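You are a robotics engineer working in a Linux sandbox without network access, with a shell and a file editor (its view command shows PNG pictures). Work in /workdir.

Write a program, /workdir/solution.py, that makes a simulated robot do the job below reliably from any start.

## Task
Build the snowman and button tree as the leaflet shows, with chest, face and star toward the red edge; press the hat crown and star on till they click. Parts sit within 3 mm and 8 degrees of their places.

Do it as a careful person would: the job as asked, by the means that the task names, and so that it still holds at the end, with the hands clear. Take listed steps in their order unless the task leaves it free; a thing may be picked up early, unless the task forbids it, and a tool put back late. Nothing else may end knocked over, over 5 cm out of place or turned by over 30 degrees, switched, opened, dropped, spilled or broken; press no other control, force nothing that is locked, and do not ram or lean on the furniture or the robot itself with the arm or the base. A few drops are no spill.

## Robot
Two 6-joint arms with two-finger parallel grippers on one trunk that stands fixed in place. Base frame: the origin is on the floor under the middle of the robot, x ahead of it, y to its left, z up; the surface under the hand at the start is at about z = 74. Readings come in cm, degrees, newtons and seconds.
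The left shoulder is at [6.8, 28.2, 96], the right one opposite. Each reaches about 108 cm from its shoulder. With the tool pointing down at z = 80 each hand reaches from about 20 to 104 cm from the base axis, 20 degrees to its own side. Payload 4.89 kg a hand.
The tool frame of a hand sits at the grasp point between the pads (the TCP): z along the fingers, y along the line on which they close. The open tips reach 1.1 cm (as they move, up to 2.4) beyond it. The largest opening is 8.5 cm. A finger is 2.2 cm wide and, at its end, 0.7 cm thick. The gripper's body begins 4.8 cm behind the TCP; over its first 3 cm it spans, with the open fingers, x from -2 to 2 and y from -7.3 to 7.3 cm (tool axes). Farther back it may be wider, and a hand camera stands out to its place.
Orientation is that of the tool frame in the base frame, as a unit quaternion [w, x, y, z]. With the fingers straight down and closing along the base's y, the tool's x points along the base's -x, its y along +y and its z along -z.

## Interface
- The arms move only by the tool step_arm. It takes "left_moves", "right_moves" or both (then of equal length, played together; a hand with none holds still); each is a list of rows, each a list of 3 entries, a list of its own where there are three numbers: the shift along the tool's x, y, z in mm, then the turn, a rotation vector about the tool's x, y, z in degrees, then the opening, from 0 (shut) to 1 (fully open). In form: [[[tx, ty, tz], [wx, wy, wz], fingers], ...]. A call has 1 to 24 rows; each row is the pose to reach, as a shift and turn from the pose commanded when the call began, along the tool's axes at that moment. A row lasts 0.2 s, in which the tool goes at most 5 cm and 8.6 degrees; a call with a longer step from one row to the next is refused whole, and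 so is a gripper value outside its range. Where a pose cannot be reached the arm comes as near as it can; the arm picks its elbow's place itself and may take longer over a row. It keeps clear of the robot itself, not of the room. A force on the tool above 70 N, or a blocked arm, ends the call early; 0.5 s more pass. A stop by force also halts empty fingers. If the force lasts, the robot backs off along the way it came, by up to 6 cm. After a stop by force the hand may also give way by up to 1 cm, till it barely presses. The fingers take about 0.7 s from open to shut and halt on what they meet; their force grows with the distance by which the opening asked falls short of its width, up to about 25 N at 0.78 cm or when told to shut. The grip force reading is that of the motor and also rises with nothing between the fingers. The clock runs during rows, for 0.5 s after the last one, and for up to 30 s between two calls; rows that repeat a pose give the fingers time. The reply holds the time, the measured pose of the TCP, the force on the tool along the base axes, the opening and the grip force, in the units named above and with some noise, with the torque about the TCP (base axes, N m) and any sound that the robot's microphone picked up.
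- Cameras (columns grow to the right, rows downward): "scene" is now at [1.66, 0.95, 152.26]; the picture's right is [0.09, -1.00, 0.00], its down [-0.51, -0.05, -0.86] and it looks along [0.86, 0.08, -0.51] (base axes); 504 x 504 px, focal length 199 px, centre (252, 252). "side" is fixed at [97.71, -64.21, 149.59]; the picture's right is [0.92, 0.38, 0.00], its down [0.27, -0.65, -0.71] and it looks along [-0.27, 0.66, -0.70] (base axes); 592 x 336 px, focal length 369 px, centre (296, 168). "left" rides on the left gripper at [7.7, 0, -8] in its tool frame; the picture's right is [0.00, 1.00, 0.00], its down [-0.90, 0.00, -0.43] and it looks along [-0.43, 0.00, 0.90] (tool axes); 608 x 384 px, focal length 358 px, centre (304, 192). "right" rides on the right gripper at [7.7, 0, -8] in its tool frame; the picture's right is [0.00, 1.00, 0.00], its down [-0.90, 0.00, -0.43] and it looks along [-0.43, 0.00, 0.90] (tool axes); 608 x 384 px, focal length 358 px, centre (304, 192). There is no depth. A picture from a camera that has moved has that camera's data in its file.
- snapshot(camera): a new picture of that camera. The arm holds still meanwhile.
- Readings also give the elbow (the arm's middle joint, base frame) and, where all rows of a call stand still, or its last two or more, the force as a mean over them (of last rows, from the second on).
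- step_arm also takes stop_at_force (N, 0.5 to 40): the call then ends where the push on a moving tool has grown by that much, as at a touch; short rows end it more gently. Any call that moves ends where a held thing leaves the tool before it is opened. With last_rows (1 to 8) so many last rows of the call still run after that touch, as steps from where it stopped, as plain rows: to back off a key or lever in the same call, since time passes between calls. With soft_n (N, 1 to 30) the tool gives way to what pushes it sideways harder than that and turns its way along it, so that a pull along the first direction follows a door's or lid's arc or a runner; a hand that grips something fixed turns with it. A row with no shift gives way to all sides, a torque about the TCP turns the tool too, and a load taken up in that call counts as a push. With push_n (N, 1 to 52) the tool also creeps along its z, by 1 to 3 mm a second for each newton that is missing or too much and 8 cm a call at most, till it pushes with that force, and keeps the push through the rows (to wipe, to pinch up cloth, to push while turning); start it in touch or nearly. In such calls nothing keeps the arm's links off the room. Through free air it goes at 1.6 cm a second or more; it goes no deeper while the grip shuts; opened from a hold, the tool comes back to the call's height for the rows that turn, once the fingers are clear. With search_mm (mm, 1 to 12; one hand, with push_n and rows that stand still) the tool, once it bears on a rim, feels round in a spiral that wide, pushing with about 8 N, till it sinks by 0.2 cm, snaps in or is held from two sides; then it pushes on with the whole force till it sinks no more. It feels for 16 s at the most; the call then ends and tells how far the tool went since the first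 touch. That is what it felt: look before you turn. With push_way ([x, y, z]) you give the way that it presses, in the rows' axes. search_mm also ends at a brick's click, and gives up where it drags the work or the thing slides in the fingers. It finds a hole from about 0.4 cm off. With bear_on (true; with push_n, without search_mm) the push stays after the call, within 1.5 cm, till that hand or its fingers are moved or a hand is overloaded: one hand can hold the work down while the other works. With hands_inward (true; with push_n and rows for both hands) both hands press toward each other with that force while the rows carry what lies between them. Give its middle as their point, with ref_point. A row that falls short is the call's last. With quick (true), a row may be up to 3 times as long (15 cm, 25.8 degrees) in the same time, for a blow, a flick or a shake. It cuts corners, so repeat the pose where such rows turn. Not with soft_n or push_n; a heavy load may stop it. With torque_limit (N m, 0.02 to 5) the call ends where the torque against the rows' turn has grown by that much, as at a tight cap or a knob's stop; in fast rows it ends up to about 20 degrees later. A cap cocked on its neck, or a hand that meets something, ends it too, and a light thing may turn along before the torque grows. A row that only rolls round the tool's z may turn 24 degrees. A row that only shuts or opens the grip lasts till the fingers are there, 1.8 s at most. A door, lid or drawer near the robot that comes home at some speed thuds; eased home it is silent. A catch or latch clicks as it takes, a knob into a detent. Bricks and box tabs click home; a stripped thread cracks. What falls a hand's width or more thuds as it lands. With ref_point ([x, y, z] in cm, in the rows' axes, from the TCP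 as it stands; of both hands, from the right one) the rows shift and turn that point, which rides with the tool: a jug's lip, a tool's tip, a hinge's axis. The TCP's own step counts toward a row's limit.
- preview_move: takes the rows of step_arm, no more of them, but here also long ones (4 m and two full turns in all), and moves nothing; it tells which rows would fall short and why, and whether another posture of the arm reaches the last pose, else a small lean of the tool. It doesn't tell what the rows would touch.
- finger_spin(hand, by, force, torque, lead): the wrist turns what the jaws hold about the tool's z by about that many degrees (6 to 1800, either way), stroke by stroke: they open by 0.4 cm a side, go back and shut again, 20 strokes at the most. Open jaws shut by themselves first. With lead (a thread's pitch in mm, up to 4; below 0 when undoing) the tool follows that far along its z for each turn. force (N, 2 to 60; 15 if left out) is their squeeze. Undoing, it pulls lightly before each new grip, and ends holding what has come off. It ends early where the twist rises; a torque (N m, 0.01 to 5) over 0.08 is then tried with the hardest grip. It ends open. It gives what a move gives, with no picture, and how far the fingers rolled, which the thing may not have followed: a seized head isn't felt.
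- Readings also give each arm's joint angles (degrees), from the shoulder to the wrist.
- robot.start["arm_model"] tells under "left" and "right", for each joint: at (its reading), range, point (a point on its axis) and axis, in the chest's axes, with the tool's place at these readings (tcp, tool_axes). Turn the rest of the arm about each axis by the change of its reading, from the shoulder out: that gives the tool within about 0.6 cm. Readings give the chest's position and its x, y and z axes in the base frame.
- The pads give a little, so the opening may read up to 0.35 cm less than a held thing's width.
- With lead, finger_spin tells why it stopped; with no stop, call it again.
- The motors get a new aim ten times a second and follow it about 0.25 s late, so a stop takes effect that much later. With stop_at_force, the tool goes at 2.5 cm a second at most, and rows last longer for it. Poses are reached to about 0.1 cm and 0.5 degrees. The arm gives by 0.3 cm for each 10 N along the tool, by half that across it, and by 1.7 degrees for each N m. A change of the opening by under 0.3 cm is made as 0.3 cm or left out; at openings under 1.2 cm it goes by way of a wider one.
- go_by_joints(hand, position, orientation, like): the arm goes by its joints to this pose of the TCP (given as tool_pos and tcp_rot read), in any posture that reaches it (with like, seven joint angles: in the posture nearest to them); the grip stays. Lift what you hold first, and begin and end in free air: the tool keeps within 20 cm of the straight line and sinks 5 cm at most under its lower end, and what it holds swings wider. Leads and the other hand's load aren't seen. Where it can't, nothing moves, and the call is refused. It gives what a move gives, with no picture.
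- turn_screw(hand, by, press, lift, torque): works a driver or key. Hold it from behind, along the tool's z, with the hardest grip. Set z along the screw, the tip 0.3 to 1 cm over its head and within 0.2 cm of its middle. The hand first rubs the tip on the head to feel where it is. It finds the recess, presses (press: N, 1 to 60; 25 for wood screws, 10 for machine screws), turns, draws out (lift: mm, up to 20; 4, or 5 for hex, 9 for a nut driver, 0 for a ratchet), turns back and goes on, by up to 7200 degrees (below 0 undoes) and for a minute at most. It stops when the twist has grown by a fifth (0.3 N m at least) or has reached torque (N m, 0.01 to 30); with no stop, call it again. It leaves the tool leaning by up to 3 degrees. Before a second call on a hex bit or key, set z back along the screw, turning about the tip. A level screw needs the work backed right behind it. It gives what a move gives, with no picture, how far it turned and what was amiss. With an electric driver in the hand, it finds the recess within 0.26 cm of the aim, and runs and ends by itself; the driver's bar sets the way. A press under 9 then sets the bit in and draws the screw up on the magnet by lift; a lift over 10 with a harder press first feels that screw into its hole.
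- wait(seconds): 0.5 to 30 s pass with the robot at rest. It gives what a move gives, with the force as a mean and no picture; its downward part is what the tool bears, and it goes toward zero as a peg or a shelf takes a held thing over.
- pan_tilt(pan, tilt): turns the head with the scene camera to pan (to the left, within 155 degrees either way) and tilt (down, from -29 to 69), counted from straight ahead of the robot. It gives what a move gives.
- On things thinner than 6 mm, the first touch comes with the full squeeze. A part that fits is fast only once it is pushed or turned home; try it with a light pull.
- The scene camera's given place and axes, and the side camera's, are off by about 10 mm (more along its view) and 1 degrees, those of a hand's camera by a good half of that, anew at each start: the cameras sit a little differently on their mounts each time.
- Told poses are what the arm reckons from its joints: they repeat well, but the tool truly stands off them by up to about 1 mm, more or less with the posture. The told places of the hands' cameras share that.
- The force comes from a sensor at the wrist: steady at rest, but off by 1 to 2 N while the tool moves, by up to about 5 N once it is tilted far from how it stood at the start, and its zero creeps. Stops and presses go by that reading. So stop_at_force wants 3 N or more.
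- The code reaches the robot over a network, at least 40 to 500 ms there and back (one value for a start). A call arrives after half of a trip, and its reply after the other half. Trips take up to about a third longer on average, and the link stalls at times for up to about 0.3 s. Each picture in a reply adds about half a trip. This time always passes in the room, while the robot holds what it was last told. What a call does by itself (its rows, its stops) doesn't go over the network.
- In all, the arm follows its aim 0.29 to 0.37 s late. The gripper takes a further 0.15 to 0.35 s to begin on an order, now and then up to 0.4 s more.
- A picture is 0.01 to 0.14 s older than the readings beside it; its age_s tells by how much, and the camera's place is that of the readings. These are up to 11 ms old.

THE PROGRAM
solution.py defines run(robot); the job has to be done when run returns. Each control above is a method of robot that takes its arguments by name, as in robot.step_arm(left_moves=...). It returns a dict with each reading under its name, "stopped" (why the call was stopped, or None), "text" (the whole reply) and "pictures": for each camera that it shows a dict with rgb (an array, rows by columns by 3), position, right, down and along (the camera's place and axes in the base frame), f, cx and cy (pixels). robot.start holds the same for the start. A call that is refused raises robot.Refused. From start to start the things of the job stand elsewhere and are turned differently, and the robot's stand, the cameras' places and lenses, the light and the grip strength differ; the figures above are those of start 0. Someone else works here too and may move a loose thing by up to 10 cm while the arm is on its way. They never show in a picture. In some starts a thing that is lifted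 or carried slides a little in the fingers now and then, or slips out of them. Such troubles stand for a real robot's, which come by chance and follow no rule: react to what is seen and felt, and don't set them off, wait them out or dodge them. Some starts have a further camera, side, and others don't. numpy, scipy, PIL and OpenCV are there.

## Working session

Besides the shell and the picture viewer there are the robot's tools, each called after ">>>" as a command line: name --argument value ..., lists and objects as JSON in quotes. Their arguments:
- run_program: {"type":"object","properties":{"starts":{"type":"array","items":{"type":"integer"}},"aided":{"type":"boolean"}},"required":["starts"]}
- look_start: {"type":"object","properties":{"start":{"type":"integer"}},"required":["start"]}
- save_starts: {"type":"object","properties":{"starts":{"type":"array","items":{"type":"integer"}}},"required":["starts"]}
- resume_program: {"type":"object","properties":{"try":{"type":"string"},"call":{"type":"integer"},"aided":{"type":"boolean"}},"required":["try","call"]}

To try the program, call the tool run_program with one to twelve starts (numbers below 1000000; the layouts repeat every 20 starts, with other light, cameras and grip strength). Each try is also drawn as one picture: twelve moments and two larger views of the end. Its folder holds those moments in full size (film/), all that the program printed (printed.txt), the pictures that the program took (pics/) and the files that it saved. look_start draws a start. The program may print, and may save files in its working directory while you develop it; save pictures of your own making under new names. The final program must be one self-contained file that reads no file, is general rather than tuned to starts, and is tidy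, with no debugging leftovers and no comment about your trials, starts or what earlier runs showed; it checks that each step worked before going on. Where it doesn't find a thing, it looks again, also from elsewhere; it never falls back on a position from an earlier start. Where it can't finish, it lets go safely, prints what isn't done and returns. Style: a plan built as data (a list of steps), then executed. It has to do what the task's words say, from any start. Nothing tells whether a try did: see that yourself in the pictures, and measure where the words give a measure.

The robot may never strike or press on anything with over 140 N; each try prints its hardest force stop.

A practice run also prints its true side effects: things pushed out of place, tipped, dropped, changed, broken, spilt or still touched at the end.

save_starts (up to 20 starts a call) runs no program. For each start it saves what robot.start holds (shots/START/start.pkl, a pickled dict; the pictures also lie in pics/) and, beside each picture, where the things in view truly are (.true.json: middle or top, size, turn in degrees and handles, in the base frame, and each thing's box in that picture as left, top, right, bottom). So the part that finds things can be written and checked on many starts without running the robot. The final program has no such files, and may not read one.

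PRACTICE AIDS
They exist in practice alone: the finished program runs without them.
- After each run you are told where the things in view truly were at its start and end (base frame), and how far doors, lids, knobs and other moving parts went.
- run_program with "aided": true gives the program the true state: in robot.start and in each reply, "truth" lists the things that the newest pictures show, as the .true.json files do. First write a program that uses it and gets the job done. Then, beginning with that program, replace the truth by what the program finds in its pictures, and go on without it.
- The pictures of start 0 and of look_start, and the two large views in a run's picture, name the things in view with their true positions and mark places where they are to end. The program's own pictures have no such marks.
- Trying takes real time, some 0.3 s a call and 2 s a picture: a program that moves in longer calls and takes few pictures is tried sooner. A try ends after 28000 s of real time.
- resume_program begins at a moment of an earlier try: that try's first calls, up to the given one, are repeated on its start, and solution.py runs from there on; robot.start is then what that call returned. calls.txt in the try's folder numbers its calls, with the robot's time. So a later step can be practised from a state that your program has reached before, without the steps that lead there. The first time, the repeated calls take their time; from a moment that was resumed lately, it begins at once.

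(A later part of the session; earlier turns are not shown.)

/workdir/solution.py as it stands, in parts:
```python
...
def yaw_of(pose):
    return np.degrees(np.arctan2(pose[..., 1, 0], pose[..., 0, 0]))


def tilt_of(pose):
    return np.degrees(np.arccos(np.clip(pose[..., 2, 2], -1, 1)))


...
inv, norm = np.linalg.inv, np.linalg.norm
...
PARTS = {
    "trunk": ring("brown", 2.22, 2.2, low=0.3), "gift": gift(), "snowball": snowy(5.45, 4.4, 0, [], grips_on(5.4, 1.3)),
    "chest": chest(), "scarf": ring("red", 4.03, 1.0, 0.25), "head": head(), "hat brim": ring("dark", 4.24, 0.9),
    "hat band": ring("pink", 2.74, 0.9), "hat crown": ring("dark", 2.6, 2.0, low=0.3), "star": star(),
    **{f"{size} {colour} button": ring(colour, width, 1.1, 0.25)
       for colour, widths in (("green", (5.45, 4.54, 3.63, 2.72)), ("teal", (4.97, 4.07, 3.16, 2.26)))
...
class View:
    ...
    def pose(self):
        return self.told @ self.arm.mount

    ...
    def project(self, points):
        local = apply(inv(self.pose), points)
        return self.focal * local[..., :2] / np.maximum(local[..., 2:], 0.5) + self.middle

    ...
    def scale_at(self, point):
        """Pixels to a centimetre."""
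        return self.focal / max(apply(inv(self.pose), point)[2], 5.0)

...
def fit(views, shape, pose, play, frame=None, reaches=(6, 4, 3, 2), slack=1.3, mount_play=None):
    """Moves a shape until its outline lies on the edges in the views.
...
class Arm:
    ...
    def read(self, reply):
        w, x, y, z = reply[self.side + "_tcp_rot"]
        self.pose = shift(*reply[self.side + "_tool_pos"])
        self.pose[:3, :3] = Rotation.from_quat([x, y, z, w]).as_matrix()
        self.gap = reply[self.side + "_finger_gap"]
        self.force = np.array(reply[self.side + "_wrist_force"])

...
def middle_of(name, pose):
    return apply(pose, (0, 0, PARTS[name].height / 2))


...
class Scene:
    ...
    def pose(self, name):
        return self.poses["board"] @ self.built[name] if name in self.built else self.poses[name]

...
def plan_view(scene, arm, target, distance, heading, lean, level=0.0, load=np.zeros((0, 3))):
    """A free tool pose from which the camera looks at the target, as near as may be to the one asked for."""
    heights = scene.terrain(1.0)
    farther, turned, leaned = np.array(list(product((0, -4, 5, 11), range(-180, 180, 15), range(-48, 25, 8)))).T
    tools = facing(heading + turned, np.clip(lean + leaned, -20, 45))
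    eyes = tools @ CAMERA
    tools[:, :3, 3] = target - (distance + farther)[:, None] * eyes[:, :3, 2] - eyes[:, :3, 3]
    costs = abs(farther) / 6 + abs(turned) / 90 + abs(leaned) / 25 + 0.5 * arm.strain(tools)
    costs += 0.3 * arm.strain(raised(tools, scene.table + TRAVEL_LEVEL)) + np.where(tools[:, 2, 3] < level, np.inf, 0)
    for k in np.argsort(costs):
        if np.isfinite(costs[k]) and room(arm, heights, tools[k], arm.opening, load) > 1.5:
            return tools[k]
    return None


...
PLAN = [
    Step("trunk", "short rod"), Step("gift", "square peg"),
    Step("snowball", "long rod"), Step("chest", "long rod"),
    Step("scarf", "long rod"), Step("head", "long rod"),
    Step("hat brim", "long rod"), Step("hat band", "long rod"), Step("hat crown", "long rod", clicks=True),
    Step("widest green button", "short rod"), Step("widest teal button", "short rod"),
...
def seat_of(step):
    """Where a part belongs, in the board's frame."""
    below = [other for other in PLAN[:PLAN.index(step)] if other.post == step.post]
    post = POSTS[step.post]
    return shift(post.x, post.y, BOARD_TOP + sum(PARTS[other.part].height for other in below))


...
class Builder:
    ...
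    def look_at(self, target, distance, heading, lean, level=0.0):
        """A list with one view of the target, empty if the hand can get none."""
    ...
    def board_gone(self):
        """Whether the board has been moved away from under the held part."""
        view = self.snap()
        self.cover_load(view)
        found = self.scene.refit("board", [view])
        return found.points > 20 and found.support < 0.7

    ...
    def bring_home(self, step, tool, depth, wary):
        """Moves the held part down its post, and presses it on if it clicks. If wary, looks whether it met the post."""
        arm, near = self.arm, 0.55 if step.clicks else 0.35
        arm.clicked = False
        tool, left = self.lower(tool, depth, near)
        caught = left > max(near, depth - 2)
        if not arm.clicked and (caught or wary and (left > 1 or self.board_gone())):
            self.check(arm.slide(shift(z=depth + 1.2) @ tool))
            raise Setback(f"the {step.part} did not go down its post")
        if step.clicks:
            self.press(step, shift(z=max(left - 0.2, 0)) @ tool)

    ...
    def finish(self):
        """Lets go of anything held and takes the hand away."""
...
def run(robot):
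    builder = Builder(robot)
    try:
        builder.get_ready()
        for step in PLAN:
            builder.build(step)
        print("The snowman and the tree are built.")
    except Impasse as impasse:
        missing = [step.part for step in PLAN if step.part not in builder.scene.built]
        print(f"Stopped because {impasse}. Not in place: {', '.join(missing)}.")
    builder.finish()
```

>>> resume_program --try "039_start1505" --call 350

```text
start 1505: the program ran to its end; ended at 832 s after 66 calls; force stops 0; side effects: none; picture: runs/040_start1505/film.png
truly, at the start (base frame, cm): snow board middle [62.4, 3.4, 82.6], turned -51.0 degrees; large snowball middle [64.3, 32.0, 76.7], turned -93.0 degrees; snowman chest middle [74.4, 31.1, 76.3], turned -56.0 degrees; scarf ring middle [55.5, 40.9, 75.0], turned -93.0 degrees; snowman head middle [54.0, 24.0, 76.0], turned -93.0 degrees; hat brim middle [63.9, 23.5, 74.9], turned -93.0 degrees; hat band middle [73.9, 40.0, 74.9], turned -93.0 degrees; tree trunk middle [64.5, -15.7, 75.6], turned -90.0 degrees; widest green tree button middle [64.5, -24.2, 75.0], turned -90.0 degrees; widest teal tree button middle [55.3, -15.7, 75.0], turned -90.0 degrees; large green tree button middle [74.6, -23.1, 75.0], turned 173.0 degrees; large teal tree button middle [55.3, -32.7, 75.0], turned -90.0 degrees; medium green tree button middle [85.3, -22.1, 74.5], turned 144.0 degrees; medium teal tree button middle [64.5, -32.7, 75.0], turned -90.0 degrees; small green tree button middle [55.3, -24.2, 75.0], turned -90.0 degrees; small teal tree button middle [73.1, 23.1, 75.0], turned -93.0 degrees
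truly, at the end (base frame, cm): snow board middle [62.1, 3.2, 82.6], turned -52.0 degrees; large snowball middle [59.5, 8.3, 78.2], turned -83.0 degrees; snowman chest middle [59.6, 8.3, 82.2], turned -52.0 degrees; scarf ring middle [59.6, 8.3, 84.6], turned -106.0 degrees; snowman head middle [59.0, 7.9, 86.6], turned -52.0 degrees; hat brim middle [59.5, 8.3, 88.5], turned -105.0 degrees; hat band middle [59.6, 8.3, 89.4], turned -113.0 degrees; tree trunk middle [66.3, -0.5, 77.1], turned -72.0 degrees; widest green tree button middle [66.4, -0.5, 78.7], turned -72.0 degrees; widest teal tree button middle [66.4, -0.5, 79.8], turned -93.0 degrees; large green tree button middle [66.3, -0.5, 80.9], turned -180.0 degrees; large teal tree button middle [66.3, -0.5, 82.0], turned -90.0 degrees; medium green tree button middle [66.3, -0.5, 83.1], turned -178.0 degrees; medium teal tree button middle [66.3, -0.5, 84.2], turned -83.0 degrees; small green tree button middle [66.3, -0.5, 85.3], turned -91.0 degrees; small teal tree button middle [66.4, -0.5, 86.4], turned -106.0 degrees
board [ 61.9    3.08  73.94   0.     0.   -52.32] table 73.93654262428961
hat crown 0 elev 13 px/cm 16.0 [('hat brim', [0.07, 0.02, -0.11, -0.0], np.float64(0.75)), ('hat band', [0.14, -0.04, -0.03, -0.0], np.float64(0.69)), ('hat crown', [0.12, 0.1, 0.04, -0.0], np.float64(0.96))]
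hat crown 90 elev 12 px/cm 16.1 [('hat brim', [-0.09, 0.09, -0.07, -0.0], np.float64(0.78)), ('hat band', [0.02, 0.05, -0.01, -0.0], np.float64(0.71)), ('hat crown', [-0.09, 0.19, 0.07, -0.0], np.float64(0.98))]
hat crown 180 elev 12 px/cm 16.1 [('hat brim', [-0.11, -0.02, 0.07, -0.0], np.float64(0.66)), ('hat band', [-0.02, -0.01, 0.15, -0.0], np.float64(0.65)), ('hat crown', [-0.08, -0.06, 0.18, -0.0], np.float64(0.93))]
hat crown 270 elev 13 px/cm 16.1 [('hat brim', [0.0, -0.13, 0.05, -0.0], np.float64(0.62)), ('hat band', [0.02, -0.09, 0.14, -0.0], np.float64(0.65)), ('hat crown', [0.09, -0.11, 0.17, -0.0], np.float64(0.98))]
star 0 elev 12 px/cm 16.5 [('small green button', [-0.07, 0.07, -0.03, -0.0], np.float64(0.72)), ('small teal button', [0.01, 0.12, 0.11, -0.0], np.float64(0.77)), ('star', [0.14, 0.37, 0.18, 1.21], np.float64(0.93))]
star 90 elev 12 px/cm 16.6 [('small green button', [0.01, 0.02, -0.01, -0.0], np.float64(0.76)), ('small teal button', [-0.01, 0.04, -0.02, -0.0], np.float64(0.91)), ('star', [-0.21, 0.3, 0.16, -1.39], np.float64(0.98))]
star 180 elev 12 px/cm 16.6 [('small green button', [-0.03, 0.11, 0.03, -0.0], np.float64(0.75)), ('small teal button', [-0.04, 0.11, 0.14, -0.0], np.float64(0.81)), ('star', [-0.13, 0.12, 0.24, 4.13], np.float64(0.92))]
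star 270 elev 20 px/cm 16.6 [('small green button', [-0.02, 0.03, -0.07, -0.0], np.float64(0.46)), ('small teal button', [0.02, 0.03, 0.1, -0.0], np.float64(0.46)), ('star', [0.22, 0.12, 0.17, -0.36], np.float64(0.7))]
```

```bash
cd /workdir && cp final_039.py solution.py && md5sum solution.py; ls runs | tail -2; ls runs/$(ls runs | tail -1)
```

```text
ba25eac181fac5b34b76bfd99f8aa57d  solution.py
039_start1519
040_start1505
calls.txt
film
film.png
level_hat_crown_0.png
level_hat_crown_180.png
level_hat_crown_270.png
level_hat_crown_90.png
level_star_0.png
level_star_180.png
level_star_270.png
level_star_90.png
pics
printed.txt
solution.py
```

```bash
cd /workdir && python -c "
import cv2,numpy as np
R=[np.hstack([cv2.resize(cv2.rotate(cv2.imread(f'runs/040_start1505/level_{n}_{h}.png'),cv2.ROTATE_180),(400,400),interpolation=cv2.INTER_AREA) for h in (0,90,180,270)]) for n in ('hat_crown','star')]
cv2.imwrite('v/level_1505.png',np.vstack(R))"
```

```text
(no output)
```

View /workdir/v/level_1505.png

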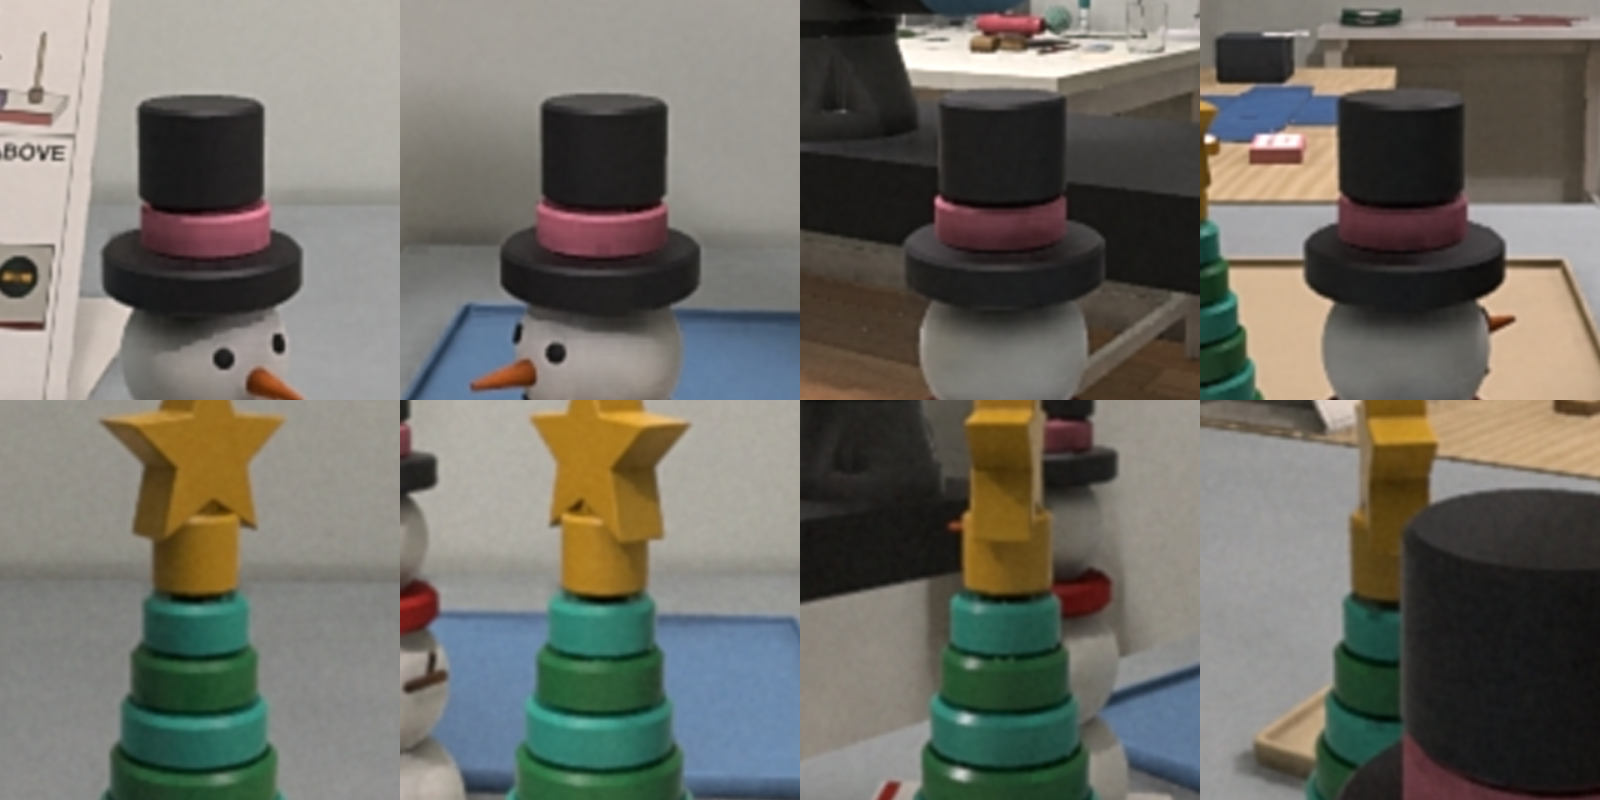

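```bash
cd /workdir && cat > mkinspect2.py <<'EOF'
src=open("final_039.py").read().replace("np.clip(lean + leaned, -20, 45)","np.clip(lean + leaned, LEAN_MIN[0], 45)")
a="        if not arm.clicked and (caught or wary and (left > 1 or self.board_gone())):\n"
assert a in src
src=src.replace(a,a+"            print(f'   [left {left:.2f} of depth {depth:.2f}, caught {caught}, wary {wary}, force {arm.force}]')\n")
assert src.rstrip().endswith("builder.finish()")
src=src.rstrip()+'''
    try:
        level_views(builder)
    except Exception as e:
        print("inspection failed", repr(e))
    LEAN_MIN[0] = -20
    builder.finish()


LEAN_MIN = [-20]


def level_views(b):
    scene = b.scene
    LEAN_MIN[0] = -56
    rows = []
    for name, ref, lean, turns in (("star", "small teal button", -52, (-90, 0, 90, 180)), ("hat crown", "hat band", -52, (-90, 0, 90, 180)), ("gift", None, -15, (-90, -140, -40, 90))):
        if name not in scene.built:
            continue
        target = middle_of(name, scene.pose(name))
        views, ims = [], []
        for turned in turns:
            try:
                views += b.look_at(target, 22, yaw_of(scene.poses["board"]) + turned + (25 if ref else 0), lean)
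            except Setback as e:
                print(e)
        if not views:
            continue
        out = []
        for n in filter(None, (name, ref)):
            seat = scene.poses["board"] @ seat_of([s for s in PLAN if s.part == n][0])
            tilt = 6 if n == name and ref else 0
            g = fit(views, PARTS[n].shape, seat, [.4, .4, .5, tilt, tilt, 8 * bool(PARTS[n].period)], None, (8, 5, 3, 2, 2), 1.6)
            rel = inv(seat) @ g.pose
            m = middle_of(n, g.pose)
            out.append(f"{n}: middle {m.round(2).tolist()} off {(middle_of(n, rel) - middle_of(n, np.eye(4))).round(2).tolist()} tilt {tilt_of(rel):.1f} yaw {yaw_of(rel):.1f} abs {yaw_of(g.pose):.1f} sup {g.support:.2f}")
        print("LEVEL", len(views), " | ".join(out))
        for v in views:
            u, s = v.project(target), 150 / (4.2 * v.scale_at(target))
            im = np.clip(v.rgb[..., ::-1] * 140, 0, 255).astype(np.uint8)
            ims.append(cv2.warpAffine(im, np.array([[-s, 0, 150 + u[0] * s], [0, -s, 150 + u[1] * s]]), (300, 300), flags=cv2.INTER_CUBIC))
        rows.append(np.hstack(ims + [np.zeros((300, 300, 3), np.uint8)] * (4 - len(ims))))
    cv2.imwrite("level.png", np.vstack(rows))
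'''
open('solution.py','w').write(src)
EOF
python mkinspect2.py && python -m py_compile solution.py && echo ok
```

```text
ok
```

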